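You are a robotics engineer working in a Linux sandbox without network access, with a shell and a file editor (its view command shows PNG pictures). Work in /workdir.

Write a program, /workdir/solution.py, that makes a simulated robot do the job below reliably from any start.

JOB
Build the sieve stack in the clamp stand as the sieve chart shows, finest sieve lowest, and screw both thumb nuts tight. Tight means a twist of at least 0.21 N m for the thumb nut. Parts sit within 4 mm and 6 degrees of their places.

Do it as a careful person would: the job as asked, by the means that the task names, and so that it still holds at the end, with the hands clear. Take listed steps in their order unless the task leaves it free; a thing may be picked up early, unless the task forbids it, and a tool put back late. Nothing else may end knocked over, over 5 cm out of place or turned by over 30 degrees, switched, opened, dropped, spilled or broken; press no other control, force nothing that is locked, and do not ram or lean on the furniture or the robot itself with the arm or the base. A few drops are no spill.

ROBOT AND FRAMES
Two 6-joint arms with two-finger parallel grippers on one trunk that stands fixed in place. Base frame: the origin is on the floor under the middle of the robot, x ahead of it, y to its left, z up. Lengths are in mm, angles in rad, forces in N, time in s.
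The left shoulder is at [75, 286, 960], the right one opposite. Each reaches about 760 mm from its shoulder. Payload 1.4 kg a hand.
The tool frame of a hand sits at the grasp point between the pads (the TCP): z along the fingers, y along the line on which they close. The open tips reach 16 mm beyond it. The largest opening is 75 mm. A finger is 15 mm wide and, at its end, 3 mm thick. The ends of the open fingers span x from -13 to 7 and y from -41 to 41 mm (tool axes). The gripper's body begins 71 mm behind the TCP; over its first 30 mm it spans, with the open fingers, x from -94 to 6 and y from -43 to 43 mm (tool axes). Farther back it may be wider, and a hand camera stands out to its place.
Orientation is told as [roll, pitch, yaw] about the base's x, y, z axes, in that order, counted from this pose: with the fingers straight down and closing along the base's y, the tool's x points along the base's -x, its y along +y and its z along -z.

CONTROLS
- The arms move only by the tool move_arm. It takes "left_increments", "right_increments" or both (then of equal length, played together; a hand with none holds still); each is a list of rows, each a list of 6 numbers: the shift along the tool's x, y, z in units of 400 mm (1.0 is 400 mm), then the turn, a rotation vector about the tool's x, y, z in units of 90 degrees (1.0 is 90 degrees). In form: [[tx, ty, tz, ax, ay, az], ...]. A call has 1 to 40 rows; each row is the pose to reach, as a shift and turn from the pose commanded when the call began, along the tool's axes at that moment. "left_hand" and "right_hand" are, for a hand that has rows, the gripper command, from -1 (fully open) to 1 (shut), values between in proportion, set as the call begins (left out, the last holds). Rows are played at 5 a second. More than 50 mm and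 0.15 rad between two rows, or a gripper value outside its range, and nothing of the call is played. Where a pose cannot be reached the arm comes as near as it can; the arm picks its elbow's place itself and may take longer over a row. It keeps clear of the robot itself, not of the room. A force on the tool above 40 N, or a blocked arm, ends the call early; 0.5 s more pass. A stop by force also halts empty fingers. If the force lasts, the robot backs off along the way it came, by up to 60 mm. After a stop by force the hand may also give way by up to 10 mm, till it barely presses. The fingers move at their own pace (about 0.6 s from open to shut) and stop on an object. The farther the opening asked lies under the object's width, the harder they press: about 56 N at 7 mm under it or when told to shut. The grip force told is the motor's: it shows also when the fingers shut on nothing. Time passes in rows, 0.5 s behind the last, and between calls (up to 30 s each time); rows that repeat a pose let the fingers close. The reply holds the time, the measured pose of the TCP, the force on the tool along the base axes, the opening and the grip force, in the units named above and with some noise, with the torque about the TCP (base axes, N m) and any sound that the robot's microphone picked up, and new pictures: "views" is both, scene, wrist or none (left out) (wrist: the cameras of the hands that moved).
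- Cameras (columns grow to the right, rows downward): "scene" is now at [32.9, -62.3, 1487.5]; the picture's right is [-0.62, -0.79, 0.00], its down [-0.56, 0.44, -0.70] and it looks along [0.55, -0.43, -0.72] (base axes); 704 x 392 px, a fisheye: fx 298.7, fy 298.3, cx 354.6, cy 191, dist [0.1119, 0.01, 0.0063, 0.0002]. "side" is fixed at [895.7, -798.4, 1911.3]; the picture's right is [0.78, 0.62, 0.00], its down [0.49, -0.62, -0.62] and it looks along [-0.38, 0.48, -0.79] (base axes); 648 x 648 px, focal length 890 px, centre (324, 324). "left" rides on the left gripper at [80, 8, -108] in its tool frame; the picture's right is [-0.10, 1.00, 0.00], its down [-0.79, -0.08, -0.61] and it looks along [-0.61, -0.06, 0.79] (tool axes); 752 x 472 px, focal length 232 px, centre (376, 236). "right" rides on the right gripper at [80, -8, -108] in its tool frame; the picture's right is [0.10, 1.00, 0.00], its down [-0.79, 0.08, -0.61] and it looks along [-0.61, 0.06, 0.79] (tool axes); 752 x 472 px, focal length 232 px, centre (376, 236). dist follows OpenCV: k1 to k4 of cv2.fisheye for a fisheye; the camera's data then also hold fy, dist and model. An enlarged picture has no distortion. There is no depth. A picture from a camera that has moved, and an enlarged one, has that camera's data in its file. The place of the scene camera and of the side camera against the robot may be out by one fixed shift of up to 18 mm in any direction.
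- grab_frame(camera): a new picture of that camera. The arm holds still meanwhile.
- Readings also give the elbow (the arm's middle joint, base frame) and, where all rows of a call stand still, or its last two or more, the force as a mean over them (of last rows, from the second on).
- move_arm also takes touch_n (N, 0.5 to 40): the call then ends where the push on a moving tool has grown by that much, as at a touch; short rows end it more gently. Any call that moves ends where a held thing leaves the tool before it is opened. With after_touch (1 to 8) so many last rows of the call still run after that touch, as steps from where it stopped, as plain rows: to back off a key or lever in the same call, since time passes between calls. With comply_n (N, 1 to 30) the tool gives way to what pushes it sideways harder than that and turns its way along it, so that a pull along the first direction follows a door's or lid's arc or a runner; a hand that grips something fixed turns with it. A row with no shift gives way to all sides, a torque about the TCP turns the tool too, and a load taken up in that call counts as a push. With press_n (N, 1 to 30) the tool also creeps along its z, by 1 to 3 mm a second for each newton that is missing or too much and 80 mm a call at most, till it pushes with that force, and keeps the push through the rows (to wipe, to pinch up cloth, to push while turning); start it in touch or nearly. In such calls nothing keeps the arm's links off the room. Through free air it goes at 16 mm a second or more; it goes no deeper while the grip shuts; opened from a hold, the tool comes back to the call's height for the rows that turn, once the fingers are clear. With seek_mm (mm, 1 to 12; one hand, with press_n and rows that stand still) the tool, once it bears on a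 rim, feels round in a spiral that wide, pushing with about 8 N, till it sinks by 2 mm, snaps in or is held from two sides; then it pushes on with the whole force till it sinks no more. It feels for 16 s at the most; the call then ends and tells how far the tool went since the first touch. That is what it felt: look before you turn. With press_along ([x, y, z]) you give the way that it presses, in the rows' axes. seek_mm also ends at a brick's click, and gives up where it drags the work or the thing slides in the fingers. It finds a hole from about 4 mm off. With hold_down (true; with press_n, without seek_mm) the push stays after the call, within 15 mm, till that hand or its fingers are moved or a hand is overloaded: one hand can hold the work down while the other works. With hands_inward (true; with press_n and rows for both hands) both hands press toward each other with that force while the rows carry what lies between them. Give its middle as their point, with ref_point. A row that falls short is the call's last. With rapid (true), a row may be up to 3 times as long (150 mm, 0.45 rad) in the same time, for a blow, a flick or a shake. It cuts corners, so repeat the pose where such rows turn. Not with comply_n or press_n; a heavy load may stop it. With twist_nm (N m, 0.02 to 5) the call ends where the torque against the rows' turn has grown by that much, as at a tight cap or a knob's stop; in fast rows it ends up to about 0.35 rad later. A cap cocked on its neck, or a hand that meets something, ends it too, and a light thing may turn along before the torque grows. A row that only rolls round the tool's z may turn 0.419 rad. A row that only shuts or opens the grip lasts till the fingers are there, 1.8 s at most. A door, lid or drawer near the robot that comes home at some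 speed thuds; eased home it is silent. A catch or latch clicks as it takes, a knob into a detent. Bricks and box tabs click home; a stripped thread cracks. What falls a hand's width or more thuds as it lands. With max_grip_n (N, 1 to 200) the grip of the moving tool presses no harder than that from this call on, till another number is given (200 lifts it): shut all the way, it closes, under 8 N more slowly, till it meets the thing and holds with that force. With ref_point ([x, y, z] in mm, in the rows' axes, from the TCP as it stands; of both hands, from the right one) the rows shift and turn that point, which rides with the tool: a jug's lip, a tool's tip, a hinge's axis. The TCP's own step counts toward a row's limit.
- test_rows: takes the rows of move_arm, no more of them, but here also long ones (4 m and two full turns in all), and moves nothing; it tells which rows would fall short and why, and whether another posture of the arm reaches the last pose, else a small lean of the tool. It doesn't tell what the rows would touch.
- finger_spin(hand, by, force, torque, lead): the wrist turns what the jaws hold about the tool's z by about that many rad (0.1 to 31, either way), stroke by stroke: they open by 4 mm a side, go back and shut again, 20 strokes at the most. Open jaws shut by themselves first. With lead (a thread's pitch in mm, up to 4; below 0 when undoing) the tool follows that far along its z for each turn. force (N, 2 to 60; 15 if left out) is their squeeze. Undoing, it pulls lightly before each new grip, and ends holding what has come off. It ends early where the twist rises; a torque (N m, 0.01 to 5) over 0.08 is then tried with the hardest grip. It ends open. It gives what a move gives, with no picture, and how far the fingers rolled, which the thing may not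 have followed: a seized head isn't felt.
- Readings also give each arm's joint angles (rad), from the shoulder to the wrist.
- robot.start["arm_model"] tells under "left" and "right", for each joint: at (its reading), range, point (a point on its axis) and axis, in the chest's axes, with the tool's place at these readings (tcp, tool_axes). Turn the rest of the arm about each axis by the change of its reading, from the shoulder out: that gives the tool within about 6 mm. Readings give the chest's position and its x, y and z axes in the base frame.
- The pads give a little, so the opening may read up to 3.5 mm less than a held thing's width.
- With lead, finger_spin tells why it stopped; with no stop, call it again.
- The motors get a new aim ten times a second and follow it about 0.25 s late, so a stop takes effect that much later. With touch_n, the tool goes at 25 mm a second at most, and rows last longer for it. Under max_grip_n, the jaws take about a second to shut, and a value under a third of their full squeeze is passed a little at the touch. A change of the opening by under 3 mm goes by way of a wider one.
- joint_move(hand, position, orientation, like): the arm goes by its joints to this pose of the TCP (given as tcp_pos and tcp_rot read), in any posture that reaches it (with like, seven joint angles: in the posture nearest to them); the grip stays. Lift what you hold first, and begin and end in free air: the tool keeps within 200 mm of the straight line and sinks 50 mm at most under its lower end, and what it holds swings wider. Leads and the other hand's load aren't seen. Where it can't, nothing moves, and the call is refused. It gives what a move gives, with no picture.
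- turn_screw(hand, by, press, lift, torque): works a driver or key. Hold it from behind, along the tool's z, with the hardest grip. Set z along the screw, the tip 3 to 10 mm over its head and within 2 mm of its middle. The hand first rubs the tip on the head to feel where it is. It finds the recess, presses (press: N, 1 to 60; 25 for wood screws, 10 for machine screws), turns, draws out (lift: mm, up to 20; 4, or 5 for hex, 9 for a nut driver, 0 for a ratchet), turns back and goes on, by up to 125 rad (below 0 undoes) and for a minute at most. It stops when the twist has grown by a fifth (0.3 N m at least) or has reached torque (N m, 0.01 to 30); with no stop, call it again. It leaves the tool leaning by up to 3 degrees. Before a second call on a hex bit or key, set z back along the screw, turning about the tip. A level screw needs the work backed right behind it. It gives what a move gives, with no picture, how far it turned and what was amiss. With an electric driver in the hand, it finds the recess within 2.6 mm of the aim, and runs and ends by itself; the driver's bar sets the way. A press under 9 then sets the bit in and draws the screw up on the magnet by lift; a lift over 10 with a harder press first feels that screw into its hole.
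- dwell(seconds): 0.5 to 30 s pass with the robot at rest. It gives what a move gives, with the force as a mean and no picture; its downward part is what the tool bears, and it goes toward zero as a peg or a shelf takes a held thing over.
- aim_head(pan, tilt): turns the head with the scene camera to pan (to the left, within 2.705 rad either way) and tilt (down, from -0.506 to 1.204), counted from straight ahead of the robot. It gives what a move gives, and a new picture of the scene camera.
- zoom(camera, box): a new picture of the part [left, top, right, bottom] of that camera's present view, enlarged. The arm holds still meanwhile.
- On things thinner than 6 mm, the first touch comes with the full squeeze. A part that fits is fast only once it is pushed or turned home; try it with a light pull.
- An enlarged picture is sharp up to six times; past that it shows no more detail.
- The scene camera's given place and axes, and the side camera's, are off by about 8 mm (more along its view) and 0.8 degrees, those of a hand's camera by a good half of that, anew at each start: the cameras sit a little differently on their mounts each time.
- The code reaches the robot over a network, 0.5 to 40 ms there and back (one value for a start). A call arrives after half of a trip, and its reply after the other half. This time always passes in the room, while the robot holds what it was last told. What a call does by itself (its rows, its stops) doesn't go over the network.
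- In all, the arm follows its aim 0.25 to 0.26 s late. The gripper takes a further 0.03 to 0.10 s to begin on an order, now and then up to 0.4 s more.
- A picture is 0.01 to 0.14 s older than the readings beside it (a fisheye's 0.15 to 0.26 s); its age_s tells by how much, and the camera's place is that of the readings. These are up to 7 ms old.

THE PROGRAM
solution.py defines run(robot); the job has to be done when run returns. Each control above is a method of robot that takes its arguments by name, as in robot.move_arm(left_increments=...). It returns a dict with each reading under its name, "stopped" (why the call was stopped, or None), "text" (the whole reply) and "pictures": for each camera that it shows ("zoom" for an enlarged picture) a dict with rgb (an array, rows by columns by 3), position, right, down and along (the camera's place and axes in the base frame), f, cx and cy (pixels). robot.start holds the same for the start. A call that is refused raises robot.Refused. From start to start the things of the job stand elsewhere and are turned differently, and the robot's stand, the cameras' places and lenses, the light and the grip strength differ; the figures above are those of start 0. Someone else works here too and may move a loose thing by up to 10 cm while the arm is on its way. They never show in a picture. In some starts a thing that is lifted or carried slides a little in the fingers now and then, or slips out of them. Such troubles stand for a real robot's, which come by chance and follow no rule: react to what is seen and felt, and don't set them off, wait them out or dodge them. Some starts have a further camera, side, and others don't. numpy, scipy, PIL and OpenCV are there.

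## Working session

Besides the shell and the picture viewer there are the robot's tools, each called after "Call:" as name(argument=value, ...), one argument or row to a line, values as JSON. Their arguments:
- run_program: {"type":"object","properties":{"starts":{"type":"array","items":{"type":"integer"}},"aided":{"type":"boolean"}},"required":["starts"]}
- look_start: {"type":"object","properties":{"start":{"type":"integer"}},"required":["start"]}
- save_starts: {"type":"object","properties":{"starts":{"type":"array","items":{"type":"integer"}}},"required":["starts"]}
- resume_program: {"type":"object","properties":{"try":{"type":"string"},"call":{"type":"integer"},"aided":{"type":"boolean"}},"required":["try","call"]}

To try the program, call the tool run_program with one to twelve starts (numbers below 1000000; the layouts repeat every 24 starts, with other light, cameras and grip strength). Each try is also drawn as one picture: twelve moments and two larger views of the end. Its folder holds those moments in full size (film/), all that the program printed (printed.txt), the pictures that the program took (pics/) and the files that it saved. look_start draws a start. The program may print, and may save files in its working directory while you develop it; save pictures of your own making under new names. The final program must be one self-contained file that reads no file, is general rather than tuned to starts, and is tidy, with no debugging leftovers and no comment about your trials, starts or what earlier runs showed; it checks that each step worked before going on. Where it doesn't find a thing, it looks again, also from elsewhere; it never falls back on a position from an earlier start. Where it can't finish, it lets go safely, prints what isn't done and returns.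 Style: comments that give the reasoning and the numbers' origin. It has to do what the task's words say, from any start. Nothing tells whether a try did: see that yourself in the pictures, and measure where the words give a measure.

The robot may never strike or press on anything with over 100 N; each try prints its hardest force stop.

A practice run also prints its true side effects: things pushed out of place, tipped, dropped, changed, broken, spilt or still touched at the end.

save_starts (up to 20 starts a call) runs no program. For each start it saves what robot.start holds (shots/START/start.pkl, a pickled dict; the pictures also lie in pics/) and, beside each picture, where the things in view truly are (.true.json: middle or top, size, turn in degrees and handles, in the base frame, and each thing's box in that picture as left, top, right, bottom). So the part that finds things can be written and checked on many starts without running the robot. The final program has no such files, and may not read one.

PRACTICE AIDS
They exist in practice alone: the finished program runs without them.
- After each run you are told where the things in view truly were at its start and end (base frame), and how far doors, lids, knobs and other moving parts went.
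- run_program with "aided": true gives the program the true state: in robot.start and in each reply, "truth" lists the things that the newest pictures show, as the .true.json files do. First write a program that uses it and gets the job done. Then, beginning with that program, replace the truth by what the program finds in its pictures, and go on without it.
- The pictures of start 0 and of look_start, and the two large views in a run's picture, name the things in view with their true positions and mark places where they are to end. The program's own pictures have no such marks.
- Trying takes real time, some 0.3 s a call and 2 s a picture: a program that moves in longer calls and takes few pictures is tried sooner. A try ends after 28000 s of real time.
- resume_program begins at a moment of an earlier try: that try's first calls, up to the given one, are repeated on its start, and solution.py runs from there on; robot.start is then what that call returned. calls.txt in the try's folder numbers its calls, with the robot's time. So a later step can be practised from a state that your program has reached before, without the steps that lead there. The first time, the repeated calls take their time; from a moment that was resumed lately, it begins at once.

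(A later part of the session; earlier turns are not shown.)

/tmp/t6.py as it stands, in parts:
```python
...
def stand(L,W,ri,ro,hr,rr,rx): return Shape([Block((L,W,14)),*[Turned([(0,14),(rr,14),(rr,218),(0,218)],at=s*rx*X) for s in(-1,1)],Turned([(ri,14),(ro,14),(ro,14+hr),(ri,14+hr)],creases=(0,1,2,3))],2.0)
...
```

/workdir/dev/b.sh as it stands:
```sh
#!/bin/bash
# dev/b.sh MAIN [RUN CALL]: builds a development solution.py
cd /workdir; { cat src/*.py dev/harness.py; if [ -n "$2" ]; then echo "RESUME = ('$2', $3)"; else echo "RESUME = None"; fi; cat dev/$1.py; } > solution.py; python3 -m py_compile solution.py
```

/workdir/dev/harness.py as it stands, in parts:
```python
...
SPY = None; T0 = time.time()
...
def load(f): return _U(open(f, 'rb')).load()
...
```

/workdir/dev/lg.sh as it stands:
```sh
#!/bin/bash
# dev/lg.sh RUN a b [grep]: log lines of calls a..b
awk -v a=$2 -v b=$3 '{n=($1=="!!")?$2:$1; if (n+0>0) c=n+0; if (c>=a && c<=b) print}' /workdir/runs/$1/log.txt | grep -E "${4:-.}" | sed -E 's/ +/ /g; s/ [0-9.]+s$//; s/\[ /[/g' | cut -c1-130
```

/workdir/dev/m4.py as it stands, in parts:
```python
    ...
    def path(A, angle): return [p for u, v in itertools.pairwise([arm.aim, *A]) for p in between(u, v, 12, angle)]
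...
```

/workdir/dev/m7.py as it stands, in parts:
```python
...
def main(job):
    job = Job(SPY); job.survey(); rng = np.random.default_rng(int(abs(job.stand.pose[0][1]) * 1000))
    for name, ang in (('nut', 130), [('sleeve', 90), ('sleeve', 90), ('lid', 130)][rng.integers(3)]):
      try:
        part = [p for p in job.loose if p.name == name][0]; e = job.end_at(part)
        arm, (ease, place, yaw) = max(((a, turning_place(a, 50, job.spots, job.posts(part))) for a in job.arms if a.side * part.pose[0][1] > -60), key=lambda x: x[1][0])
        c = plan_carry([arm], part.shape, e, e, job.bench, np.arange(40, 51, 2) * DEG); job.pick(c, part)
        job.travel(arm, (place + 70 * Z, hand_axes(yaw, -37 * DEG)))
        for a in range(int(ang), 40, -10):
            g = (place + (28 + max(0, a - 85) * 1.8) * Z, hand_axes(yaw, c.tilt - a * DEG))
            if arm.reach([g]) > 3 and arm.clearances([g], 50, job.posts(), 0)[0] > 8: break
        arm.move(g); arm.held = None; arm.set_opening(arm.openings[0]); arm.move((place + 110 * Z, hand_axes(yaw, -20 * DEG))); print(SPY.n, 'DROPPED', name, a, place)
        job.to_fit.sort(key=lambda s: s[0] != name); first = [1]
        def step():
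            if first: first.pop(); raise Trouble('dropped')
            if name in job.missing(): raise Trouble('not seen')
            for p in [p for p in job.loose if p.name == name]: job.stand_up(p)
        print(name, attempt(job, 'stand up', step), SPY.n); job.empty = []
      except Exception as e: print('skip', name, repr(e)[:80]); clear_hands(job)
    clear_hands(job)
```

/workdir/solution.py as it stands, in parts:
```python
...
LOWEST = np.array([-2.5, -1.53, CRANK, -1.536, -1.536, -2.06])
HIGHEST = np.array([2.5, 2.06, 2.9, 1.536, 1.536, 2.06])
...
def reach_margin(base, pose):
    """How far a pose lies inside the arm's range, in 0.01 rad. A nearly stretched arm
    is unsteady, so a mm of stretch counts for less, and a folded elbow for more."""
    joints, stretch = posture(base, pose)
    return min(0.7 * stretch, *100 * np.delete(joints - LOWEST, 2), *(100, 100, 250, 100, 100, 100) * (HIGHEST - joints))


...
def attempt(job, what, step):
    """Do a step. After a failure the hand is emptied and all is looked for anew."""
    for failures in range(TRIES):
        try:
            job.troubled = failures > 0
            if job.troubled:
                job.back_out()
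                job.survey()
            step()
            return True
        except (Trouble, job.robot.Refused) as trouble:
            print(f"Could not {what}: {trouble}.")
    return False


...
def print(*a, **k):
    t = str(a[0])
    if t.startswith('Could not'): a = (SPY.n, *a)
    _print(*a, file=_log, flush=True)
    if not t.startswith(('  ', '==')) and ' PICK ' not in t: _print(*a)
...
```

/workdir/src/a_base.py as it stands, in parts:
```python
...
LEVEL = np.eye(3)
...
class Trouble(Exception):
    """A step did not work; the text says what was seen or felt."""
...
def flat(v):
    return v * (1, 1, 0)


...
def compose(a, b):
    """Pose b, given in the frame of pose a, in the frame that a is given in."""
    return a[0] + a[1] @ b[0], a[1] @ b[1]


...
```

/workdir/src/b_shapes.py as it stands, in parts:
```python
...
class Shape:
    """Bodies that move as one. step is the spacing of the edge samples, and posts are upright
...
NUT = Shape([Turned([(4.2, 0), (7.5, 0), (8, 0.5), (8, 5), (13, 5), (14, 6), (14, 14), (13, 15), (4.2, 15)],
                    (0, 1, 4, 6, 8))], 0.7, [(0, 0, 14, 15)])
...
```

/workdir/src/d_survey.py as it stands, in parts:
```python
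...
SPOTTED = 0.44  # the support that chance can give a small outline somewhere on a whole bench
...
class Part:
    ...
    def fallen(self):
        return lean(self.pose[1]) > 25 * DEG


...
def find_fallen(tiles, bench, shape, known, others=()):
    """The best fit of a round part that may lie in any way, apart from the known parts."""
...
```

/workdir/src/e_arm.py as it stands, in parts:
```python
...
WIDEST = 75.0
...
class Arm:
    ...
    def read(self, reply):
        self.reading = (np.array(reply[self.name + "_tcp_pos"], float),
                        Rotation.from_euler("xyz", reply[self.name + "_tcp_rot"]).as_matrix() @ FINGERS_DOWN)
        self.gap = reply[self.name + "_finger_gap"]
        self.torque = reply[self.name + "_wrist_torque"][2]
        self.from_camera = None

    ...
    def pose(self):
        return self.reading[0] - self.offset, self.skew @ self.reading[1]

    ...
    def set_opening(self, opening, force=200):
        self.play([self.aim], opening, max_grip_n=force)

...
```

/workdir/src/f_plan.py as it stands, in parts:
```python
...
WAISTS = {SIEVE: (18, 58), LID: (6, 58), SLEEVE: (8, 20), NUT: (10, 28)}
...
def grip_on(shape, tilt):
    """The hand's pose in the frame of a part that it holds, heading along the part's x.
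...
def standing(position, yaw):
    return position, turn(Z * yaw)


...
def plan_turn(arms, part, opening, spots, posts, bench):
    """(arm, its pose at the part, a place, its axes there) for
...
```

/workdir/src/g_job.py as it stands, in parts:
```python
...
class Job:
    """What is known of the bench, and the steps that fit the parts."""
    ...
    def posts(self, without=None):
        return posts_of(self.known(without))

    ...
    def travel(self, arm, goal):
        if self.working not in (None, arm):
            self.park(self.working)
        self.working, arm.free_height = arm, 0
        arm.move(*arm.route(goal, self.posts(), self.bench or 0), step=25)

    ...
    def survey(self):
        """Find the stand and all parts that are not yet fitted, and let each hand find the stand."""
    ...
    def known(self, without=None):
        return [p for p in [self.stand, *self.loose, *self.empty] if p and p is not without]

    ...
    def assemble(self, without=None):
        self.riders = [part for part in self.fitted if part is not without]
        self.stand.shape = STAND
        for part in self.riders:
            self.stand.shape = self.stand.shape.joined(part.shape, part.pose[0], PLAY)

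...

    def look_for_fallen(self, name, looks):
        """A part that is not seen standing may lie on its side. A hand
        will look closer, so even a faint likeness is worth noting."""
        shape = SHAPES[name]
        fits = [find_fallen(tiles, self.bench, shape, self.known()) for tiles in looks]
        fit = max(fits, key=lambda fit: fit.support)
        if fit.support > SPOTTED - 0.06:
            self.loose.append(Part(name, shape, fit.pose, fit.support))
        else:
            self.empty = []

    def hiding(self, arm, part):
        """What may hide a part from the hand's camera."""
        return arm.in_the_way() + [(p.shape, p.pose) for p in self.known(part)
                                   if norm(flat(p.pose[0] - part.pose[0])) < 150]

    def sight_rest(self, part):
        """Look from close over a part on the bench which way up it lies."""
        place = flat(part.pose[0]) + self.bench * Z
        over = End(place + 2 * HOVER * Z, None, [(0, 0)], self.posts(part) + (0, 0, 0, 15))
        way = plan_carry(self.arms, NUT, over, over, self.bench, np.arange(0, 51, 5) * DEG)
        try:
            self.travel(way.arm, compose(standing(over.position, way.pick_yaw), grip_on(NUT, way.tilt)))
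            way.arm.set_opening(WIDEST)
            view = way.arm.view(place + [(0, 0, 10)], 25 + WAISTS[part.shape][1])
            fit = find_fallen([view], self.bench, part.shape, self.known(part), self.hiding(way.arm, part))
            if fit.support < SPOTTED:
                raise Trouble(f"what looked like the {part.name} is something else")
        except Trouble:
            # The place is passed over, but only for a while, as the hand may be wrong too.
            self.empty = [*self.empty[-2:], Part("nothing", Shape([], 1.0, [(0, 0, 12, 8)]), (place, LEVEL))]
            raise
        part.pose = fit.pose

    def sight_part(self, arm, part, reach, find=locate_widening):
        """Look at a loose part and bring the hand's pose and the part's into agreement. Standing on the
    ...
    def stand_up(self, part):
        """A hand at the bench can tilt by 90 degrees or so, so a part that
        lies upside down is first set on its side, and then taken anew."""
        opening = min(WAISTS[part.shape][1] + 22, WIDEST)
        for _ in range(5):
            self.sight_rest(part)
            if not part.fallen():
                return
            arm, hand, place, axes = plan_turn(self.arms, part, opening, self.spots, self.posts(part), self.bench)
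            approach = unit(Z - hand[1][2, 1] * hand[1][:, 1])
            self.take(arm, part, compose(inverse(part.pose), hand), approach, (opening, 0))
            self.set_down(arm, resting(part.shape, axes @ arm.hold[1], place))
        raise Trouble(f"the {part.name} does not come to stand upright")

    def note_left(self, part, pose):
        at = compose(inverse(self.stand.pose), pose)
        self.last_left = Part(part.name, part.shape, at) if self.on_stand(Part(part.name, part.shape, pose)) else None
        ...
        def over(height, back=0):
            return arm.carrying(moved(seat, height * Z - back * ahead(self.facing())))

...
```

View /tmp/s.png

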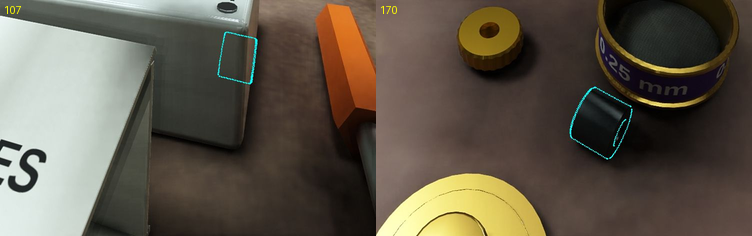

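```bash
cd /workdir && python3 - <<'E'
import sys; sys.path.insert(0,'dev'); from ed import *
cut('g_job','''        try:
            self.travel(way.arm, compose(standing(over.position''','''        part.pose = fit.pose

    def sight_part''','''        self.travel(way.arm, compose(standing(over.position, way.pick_yaw), grip_on(NUT, way.tilt)))
        way.arm.set_opening(WIDEST)
        view = way.arm.view(place + [(0, 0, 10)], 25 + WAISTS[part.shape][1])
        fit = find_fallen([view], self.bench, part.shape, self.known(part), self.hiding(way.arm, part))
        if self.likelihood(fit) < SPOTTED:
            raise Trouble(f"what looked like the {part.name} is something else")
''')
sub('g_job','''            self.sight_rest(part)
            if not part.fallen():
                return
            arm, hand, place, axes = plan_turn(self.arms, part, opening, self.spots, self.posts(part), self.bench)
''','''            try:
                self.sight_rest(part)
                if not part.fallen():
                    return
                arm, hand, place, axes = plan_turn(self.arms, part, opening, self.spots, self.posts(part), self.bench)
            except Trouble:
                # The place is passed over, but only for a while, as the part may be there after all.
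                nothing = Part("nothing", Shape([], 1.0, [(0, 0, 12, 8)]), (flat(part.pose[0]) + self.bench * Z, LEVEL))
                self.empty = [*self.empty[-2:], nothing]
                raise
''')
sub('g_job','''        fit = max(fits, key=lambda fit: fit.support)
        if fit.support > SPOTTED - 0.06:
''','''        fit = max(fits, key=self.likelihood)
        if self.likelihood(fit) > SPOTTED - 0.06:
''')
sub('g_job','''    def look_for_fallen(''','''    def likelihood(self, fit):
        """The support of a find, lessened behind the stand, where other gear offers outlines of all kinds."""
        return fit.support and fit.support - 0.001 * max(0, (fit.pose[0] - self.stand.pose[0])[0] - 60)

    def look_for_fallen(''')
E
dev/lg.sh 045_start191 60 121 'PICK|held|miss|lowered|Could|!!' | sed 's/ yaw.*stand/ st/' | cut -c1-100; cat dev/st.py | head -20
```

```text
 held gap 34.7 hold [19.3 0.1 19.5] offset [-9.1 -16. -7.1] skew [0.4 4.3 1. ]
 71 miss [-2.2 -3.2 14.1] lean 0.2 gap 34.9 true [-1.4 -3.3 14. ] tilt 0 st [515.0, 10.0] -90.0 0
 76 miss [1.7 -1.1 11.5] lean 0.3 gap 35.0 true [2.6 -1.3 12. ] tilt 1 st [515.0, 10.0] -90.0 0
 81 miss [1.4 -0.2 11.2] lean 0.2 gap 35.3 true [1.6 -0.3 11. ] tilt 1 st [515.0, 10.0] -90.0 0
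 85 miss [0.3 0.7 9.3] lean 0.4 gap 35.3 true [1.6 -0.3 10. ] tilt 1 st [515.0, 10.0] -90.0 0
 87 lowered [0.7 0.2 1.4] cmd [2.4 -1.4 -1. ]
 88 miss [1.4 -0.4 4.5] lean 0.4 gap 35.1 true [2.6 -0.3 5. ] tilt 1 st [515.0, 10.0] -90.0 0
 90 miss [2.4 -0.1 15. ] lean 0.1 gap 35.1 true [3.3 -0.6 15. ] tilt 1 st [515.0, 10.0] -90.0 0
 92 miss [0.1 0.9 8.9] lean 0.5 gap 35.1 true [0.3 0.4 9. ] tilt 1 st [515.0, 10.0] -90.0 0
 94 lowered [2.5 -0.2 3.3] cmd [-0.7 -2.8 -3.2]
 95 miss [1.6 -3. 6.2] lean 1.2 gap 35.1 true [2.3 -3.6 6. ] tilt 2 st [515.0, 10.0] -90.0 0
 97 miss [-2.6 -1.7 14.7] lean 1.0 gap 35.1 true [-2.1 -2.1 15. ] tilt 1 st [515.0, 10.0] -90.0 0
 101 miss [1. -0.7 13.5] lean 0.8 gap 35.2 true [0.9 -1.1 13. ] tilt 1 st [515.0, 10.0] -90.0 0
 106 miss [-0.5 1. 9.6] lean 0.3 gap 35.4 true [-0.1 0.9 9. ] tilt 0 st [515.0, 10.0] -90.0 0
 108 lowered [1.8 -0.4 3.4] cmd [0.2 -1.3 -4.4]
 109 miss [2.8 -1.4 4.3] lean 2.0 gap 35.4 true [2.9 -1.1 6. ] tilt 1 st [515.0, 10.0] -90.0 0
 111 miss [7.4 -1.5 14.9] lean 1.0 gap 35.6 true [6.9 -1.8 14. ] tilt 1 st [515.0, 10.0] -90.0 0
 114 miss [-0.5 2.3 9.1] lean 1.0 gap 35.6 true [0.9 2.2 9. ] tilt 0 st [515.0, 10.0] -90.0 0
 116 miss [0.4 -1. 9. ] lean 0.2 gap 35.6 true [0.9 -1.8 9. ] tilt 1 st [515.0, 10.0] -90.0 0
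 118 lowered [1.2 -0.8 3. ] cmd [1.1 0.5 -2.2]
 119 miss [2.3 -1.7 6.5] lean 1.0 gap 35.6 true [2.9 -1.8 7. ] tilt 1 st [515.0, 10.0] -90.0 0
121 Could not fit the 0.125 mm sieve: the 0.125 mm sieve stops 7 mm from its seat.
# statistics of misses from aided logs: python3 dev/st.py 039
import re,sys,glob,numpy as np,collections
np.set_printoptions(precision=1,suppress=True,legacy='1.25')
B=collections.defaultdict(list); D=collections.defaultdict(list); C=collections.Counter(); N=collections.Counter(); L=collections.Counter()
vec=lambda s:np.array([float(x) for x in s.split()])
for f in [g for r in sys.argv[1:] for g in sorted(glob.glob(f'/workdir/runs/{r}*/log.txt'))]:
    last=None; low=False
    for l in open(f):
        m=re.search(r'PICK (.*?) \[.*tilt (\d+) yaw (-?\d+)/(-?\d+)',l)
        if m: name=m[1].split()[0]+('L' if int(m[2])>60 else ''); yaw=np.radians(int(m[4])); R=np.array([[np.cos(yaw),np.sin(yaw),0],[-np.sin(yaw),np.cos(yaw),0],[0,0,1]]); N[name]+=1; last=None
        if 'lowered' in l: low=True; C[name]+=1
        m=re.search(r'miss \[(.*?)\]',l)
        if m:
            L[name]+=1; t=re.search(r'true \[(.*?)\]',l); e=vec(m[1])
            if t and not low: B[name].append(R@(vec(t[1])-e))
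            if low and last is not None: D[name].append(R@((vec(t[1]) if t else e)-last))
            last=vec(t[1]) if t else e; low=False
for k in N: print(f'{k:7} picks {N[k]} lowers {C[k]} looks {L[k]} bias',np.median(B[k],0) if B[k] else '',np.std(B[k],0) if B[k] else '','drift',np.median(D[k],0)[:2],np.std(D[k],0)[:2])
```

```bash
cd /workdir && python3 - <<'E'
s=open('dev/m7.py').read()
s=s.replace("    job = Job(SPY); job.survey();","""    job = load('/workdir/runs/045_start188/state0264.pkl'); SPY.n = 305; job.assemble()
    for arm in job.arms: arm.read(SPY.start); arm.aim = arm.reading
    job.working = job.arms[0]; job.survey();""").replace("(('nut', 130), [('sleeve', 90), ('sleeve', 90), ('lid', 130)][rng.integers(3)])","(('sleeve', 90), ('nut', 130))")
open('dev/m10.py','w').write(s)
E
dev/b.sh m10
```

```text
(no output)
```

Call:
resume_program(
  try="045_start188",
  call=305,
  aided=true,
)

```text
start 188: the program ran to its end; ended at 761 s after 150 calls; force stops 0; side effects: none; picture: runs/049_start188/film.png
truly, at the start (base frame, mm): sieve pan middle [558.0, 101.0, 790.0], turned 160.0 degrees; test sieve middle [456.0, 116.0, 790.0], turned -152.0 degrees; test sieve middle [448.0, -260.0, 790.0], turned -101.0 degrees; test sieve middle [559.0, 205.0, 790.0], turned -129.0 degrees; test sieve middle [391.0, 19.0, 790.0], turned -111.0 degrees; test sieve middle [506.0, -173.0, 790.0], turned -99.0 degrees; test sieve middle [364.0, 168.0, 790.0], turned 17.0 degrees; sieve lid middle [405.0, -353.0, 786.0], turned 122.0 degrees; clamp bar middle [360.0, -136.0, 781.0], turned -89.0 degrees; spacer sleeve middle [367.0, 97.0, 783.0], turned -2.0 degrees; spacer sleeve middle [407.0, -83.0, 783.0], turned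 -128.0 degrees; thumb nut middle [410.0, -191.0, 782.0], turned -39.0 degrees; thumb nut middle [551.0, -362.0, 782.0], turned 82.0 degrees; clamp stand middle [515.0, -40.0, 898.0], turned -90.0 degrees; sieve chart middle [631.0, -166.0, 803.0], turned -91.0 degrees
truly, at the end (base frame, mm): sieve pan middle [514.0, -40.0, 804.0], turned 176.0 degrees; test sieve middle [514.0, -40.0, 828.0], turned -135.0 degrees; test sieve middle [514.0, -40.0, 852.0], turned -98.0 degrees; test sieve middle [514.0, -40.0, 876.0], turned -126.0 degrees; test sieve middle [514.0, -40.0, 900.0], turned -83.0 degrees; test sieve middle [514.0, -40.0, 924.0], turned -111.0 degrees; test sieve middle [514.0, -40.0, 948.0], turned 25.0 degrees; sieve lid middle [514.0, -40.0, 968.0], turned 157.0 degrees; clamp bar middle [615.0, 89.0, 781.0], turned 81.0 degrees; spacer sleeve middle [367.0, 97.0, 783.0], turned -2.0 degrees; spacer sleeve middle [480.0, -347.0, 783.0], turned 55.0 degrees; thumb nut middle [393.0, -161.0, 782.0], turned -109.0 degrees; thumb nut middle [551.0, -362.0, 782.0], turned 82.0 degrees
truly, parts that move: low spot switch turns from -18 (shut) to 18 (open) degrees: 18 at the start, 18 to 18 on the way, 18 at the end; light bar switch turns from -18 (shut) to 18 (open) degrees: 18 at the start, 18 to 18 on the way, 18 at the end; high spot switch turns from -18 (shut) to 18 (open) degrees: 18 at the start, 18 to 18 on the way, 18 at the end
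339 DROPPED sleeve 90 [ 414.2 -283.5  788.6]
339 Could not stand up: dropped.
sleeve True 411
427 DROPPED nut 90 [ 417.4 -202.1  788.6]
427 Could not stand up: dropped.
nut True 452
calls 455 t 761.0 wall 290 {'move_arm': (81, 120), 'aim_head': (3, 4), 'zoom': (66, 58)}
```

```bash
cd /workdir; dev/lg.sh 049_start188 1 999 'ff|FALLEN|REST|TURN|Could|survey|PICK|!!|lowered' | cut -c1-110 | tail -32
```

```text
 323 survey 5 of 5 bench 788.6 [523.2 -51. 788.7]
323 t=512 PICK sleeve [415.4 -92.9 788.6] right tilt 46 yaw 30/30 ease 14
 held gap 17.8 hold [9.5 0.2 18.8] offset [-10.5 18.8 -3.2] skew [-2.1 2.7 -1.1]
339 Could not stand up: dropped.
 370 ff 8 s0.87 (array([389.3, -302.8, 798.7]), 90)
 370 ff 4 s0.69 (array([556.1, 365.8, 798.9]), 91)
 370 ff 4 s0.84 (array([392.2, -301.8, 798.7]), 90)
 370 FALLEN? [(array([376. , 88.3, 788.6]), 0, 0.74), (array([389.3, -302.8, 798.7]), 90, 0.87)]
 370 survey 5 of 5 bench 788.6 [523.8 -51.1 788.7]
 374 ff 1 s0.77 (array([377.1, 86.1, 788.7]), 0)
 374 REST sleeve [377.1 86.1 788.7] lean 0 az 104 ([367.0, 97.0, 783.0], 0)
 378 ff 1 s0.82 (array([393. , -307.8, 798.6]), 90)
 378 REST sleeve [393. -307.8 798.6] lean 90 az -14 ([391.0, -293.0, 784.0], 90)
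 378 TURN right z [7.6 -1.8 -6.3] slope 0 to [484.9 -370.2 788.6] z [0.5 6. -8. ] lean 178
 406 lowered [0.2 0.1 15.5] cmd [0.5 0.5 -1.9]
 411 ff 1 s0.73 (array([492.6, -370.9, 788.9]), 2)
 411 REST sleeve [492.6 -370.9 788.9] lean 2 az 91 ([480.0, -347.0, 783.0], 0)
411 t=668 PICK nut [417.5 -201.8 788.6] right tilt 42 yaw 15/15 ease 13
 held gap 26.6 hold [8.2 0.1 18.5] offset [-8.9 15.2 -5.2] skew [-1.1 3. -0.4]
427 Could not stand up: dropped.
 446 survey 5 of 5 bench 788.6 [523.8 -51.1 788.7]
 449 ff 1 s0.67 (array([405.9, -176.8, 788.8]), 1)
 449 REST nut [405.9 -176.8 788.8] lean 1 az 48 ([393.0, -161.0, 782.0], 0)
 452 ff 1 s0.71 (array([566.7, -389.5, 788.9]), 2)
 452 REST nut [566.7 -389.5 788.9] lean 2 az 82 ([551.0, -362.0, 782.0], 0)
```

```bash
cd /workdir; python3 - <<'E'
import sys; sys.path.insert(0,'dev'); from ed import *
sub('i_run','''        except (Trouble, job.robot.Refused) as trouble:
            print(f"Could not {what}''','''        except (Trouble, job.robot.Refused, ValueError) as trouble:  # the last, where a fit has nothing to go by
            print(f"Could not {what}''')
E
cat src/*.py > solution.py; python3 -m py_compile solution.py; python3 -m pyflakes solution.py 2>&1 | head; awk 'length>120{print FILENAME": "FNR": "length}' src/*.py; grep -nE "#.*(start [0-9]|trial|run [0-9]|earlier run|debug)" solution.py; grep -nE "open\(|pickle|truth|savefig|imwrite" solution.py; python3 - <<'E'
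import ast,re
s=open('/workdir/solution.py').read(); t=ast.parse(s)
names=[n.name for n in ast.walk(t) if isinstance(n,(ast.FunctionDef,ast.ClassDef))]+[x.id for n in t.body if isinstance(n,ast.Assign) for g in n.targets for x in ast.walk(g) if isinstance(x,ast.Name)]
print('unused',[n for n in set(names) if len(re.findall(r'\b'+n+r'\b',s))<2])
L=s.split('\n')
for i,l in enumerate(L):
    if re.match(r'(def|class|@)',l) and not L[i-1].startswith('@') and (L[i-1] or L[i-2] or not L[i-3]): print('blank',i+1,l)
    if re.match(r'    (def |@)',l) and not L[i-1].strip().startswith(('@','class','"""','def')) and not L[i-1].endswith('"""') and (L[i-1] or not L[i-2]): print('blank',i+1,l)
E
sed -n 1,22p src/d_survey.py; sed -n 150,160p src/b_shapes.py; sed -n 12,24p src/f_plan.py
```

```text
python3.13: No module named pyflakes
src/e_arm.py: 57: 121
383:    spread (along and about its own x, y and z) is how far the truth may lie from guess."""
unused ['__exit__', '__enter__']
blank 93 class Turned:
# ---------------------------------------------------------------------------
# Finding the parts with the head camera.
# ---------------------------------------------------------------------------

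BENCH_AREA = (230, 760, -660, 450)  # x and y limits: what the arms can reach of a bench ahead
BENCH_HEIGHTS = np.arange(690, 871, 15)  # 15 changes a rim's size in the picture by 2 %

# The chart's order from the bottom up, and the colour of each label band in the shade.
BANDS = {"pan": (10, 8, 6), "0.125 mm sieve": (74, 63, 48), "0.25 mm sieve": (37, 18, 54),
         "0.5 mm sieve": (12, 16, 27), "1 mm sieve": (18, 27, 11), "2 mm sieve": (110, 84, 10),
         "4 mm sieve": (50, 10, 6)}

SHAPES = dict.fromkeys(BANDS, SIEVE) | {"stand": STAND, "lid": LID, "bar": BAR, "sleeve": SLEEVE, "nut": NUT}

# For each shape: the height of the face by which it is spotted from above, and
# the turn after which it looks the same again.
FACES = {SIEVE: (29, 0), STAND: (16, np.pi), BAR: (12, np.pi), LID: (8, 0), NUT: (15, 0), SLEEVE: (16, 0)}
PLAN_SCALE = 0.55  # the search runs at about 1 px a mm, the head camera's sharpness
SPOTTED = 0.44  # the support that chance can give a small outline somewhere on a whole bench
# The leans, in degrees, at which a round part that has fallen can come to rest.
RESTS = {SIEVE: (0, 90, 180), LID: (0, 142, 180), SLEEVE: (0, 90), NUT: (0, 42, 90, 180)}

        for shape, where in [(self, pose), *others]:
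            seen = ~shape.hides(where, pose[0] + edges[0] @ pose[1].T, eye)
            edges = [column[seen] for column in edges]
        return edges


# The parts' sizes, as measured on the parts. Each frame sits under the middle
# of its part; the bar's and the stand's x runs through both holes or rods.
ROD_X, ROD_TOP, PLATE_TOP = 58.0, 246.0, 14.0
ROD_SHOULDER = 221.0  # where the thread ends and the plain, thicker rod begins
SPIGOT = 6.0  # how deep a sieve or the lid sits in the sieve below
TIP_CORNER = 7, 0, 16  # in the tool frame, between the fingertips' lowest corners

# The top of the stand is in reach of a tilted hand only, but beyond 52 degrees
# the camera under the hand would meet the bench.
BENCH_TILTS = np.arange(32, 53, 2) * DEG
LEVEL_TILTS = np.arange(76, 93, 2) * DEG
TILT_RANGE = -37 * DEG, 48 * DEG  # tilted farther backward, the knuckles would
# The height and the width of the place where a fallen part is taken.
WAISTS = {SIEVE: (18, 58), LID: (6, 58), SLEEVE: (8, 20), NUT: (10, 28)}
HOVER = 45.0  # this far over a part the fingertips clear it, wherever it truly is
RETREAT = 80.0  # this far back the fingertips are clear of the stand and the bar
LIFT_OUT = 27.0  # takes the fingertips 5 mm over the rim of the sieve that they were in
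AMPLE = 14.0  # more ease than this gains nothing
```

```bash
cd /workdir && export OMP_NUM_THREADS=1 OPENBLAS_NUM_THREADS=1 && (timeout 200 python3 dev/mock.py 2 17 | tail -5) & (cd /workdir && export OMP_NUM_THREADS=1 OPENBLAS_NUM_THREADS=1 && timeout 200 python3 dev/mock.py 3 5 | tail -5); wait
```

```text
17 [565.  10.] l44 l42 r38 l38 r38 r42 l44 r44 r44 r80 r46 l46 r46 nut:r52/-3/36:5 r~77..-35 l~27..-85 r~77..-40 | 591 calls 30s {}
5 [465.  10.] l44 l42 r38 l38 l38 r38 l38 r38 r38 r82 l44 r46 r38 r46 r~87..-30 l~22..-95 r~87..-30 | 578 calls 33s {}
```

```bash
cd /workdir && python3 - <<'E'
import sys; sys.path.insert(0,'dev'); from ed import *
sub('e_arm','''    return min(0.7 * stretch, *100 * np.delete(joints - LOWEST, 2), *(100, 100, 250, 100, 100, 100) * (HIGHEST - joints))
''','''    return min(0.7 * stretch, *100 * np.delete(joints - LOWEST, 2), *100 * (HIGHEST - joints) * (1, 1, 2.5, 1, 1, 1))
''')
sub('f_plan','''  # tilted farther backward, the knuckles would
''','''  # for turning a part up; farther backward, the knuckles would meet the bench
''')
E
cat src/*.py > solution.py; python3 -m py_compile solution.py; awk 'length>120{print FILENAME": "FNR": "length}' src/*.py; rm -rf src_old11; cp -r src src_old11; md5sum solution.py
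```

```text
aae8e6e08ec6c24fb2d6c3178b6ff2cc  solution.py
```

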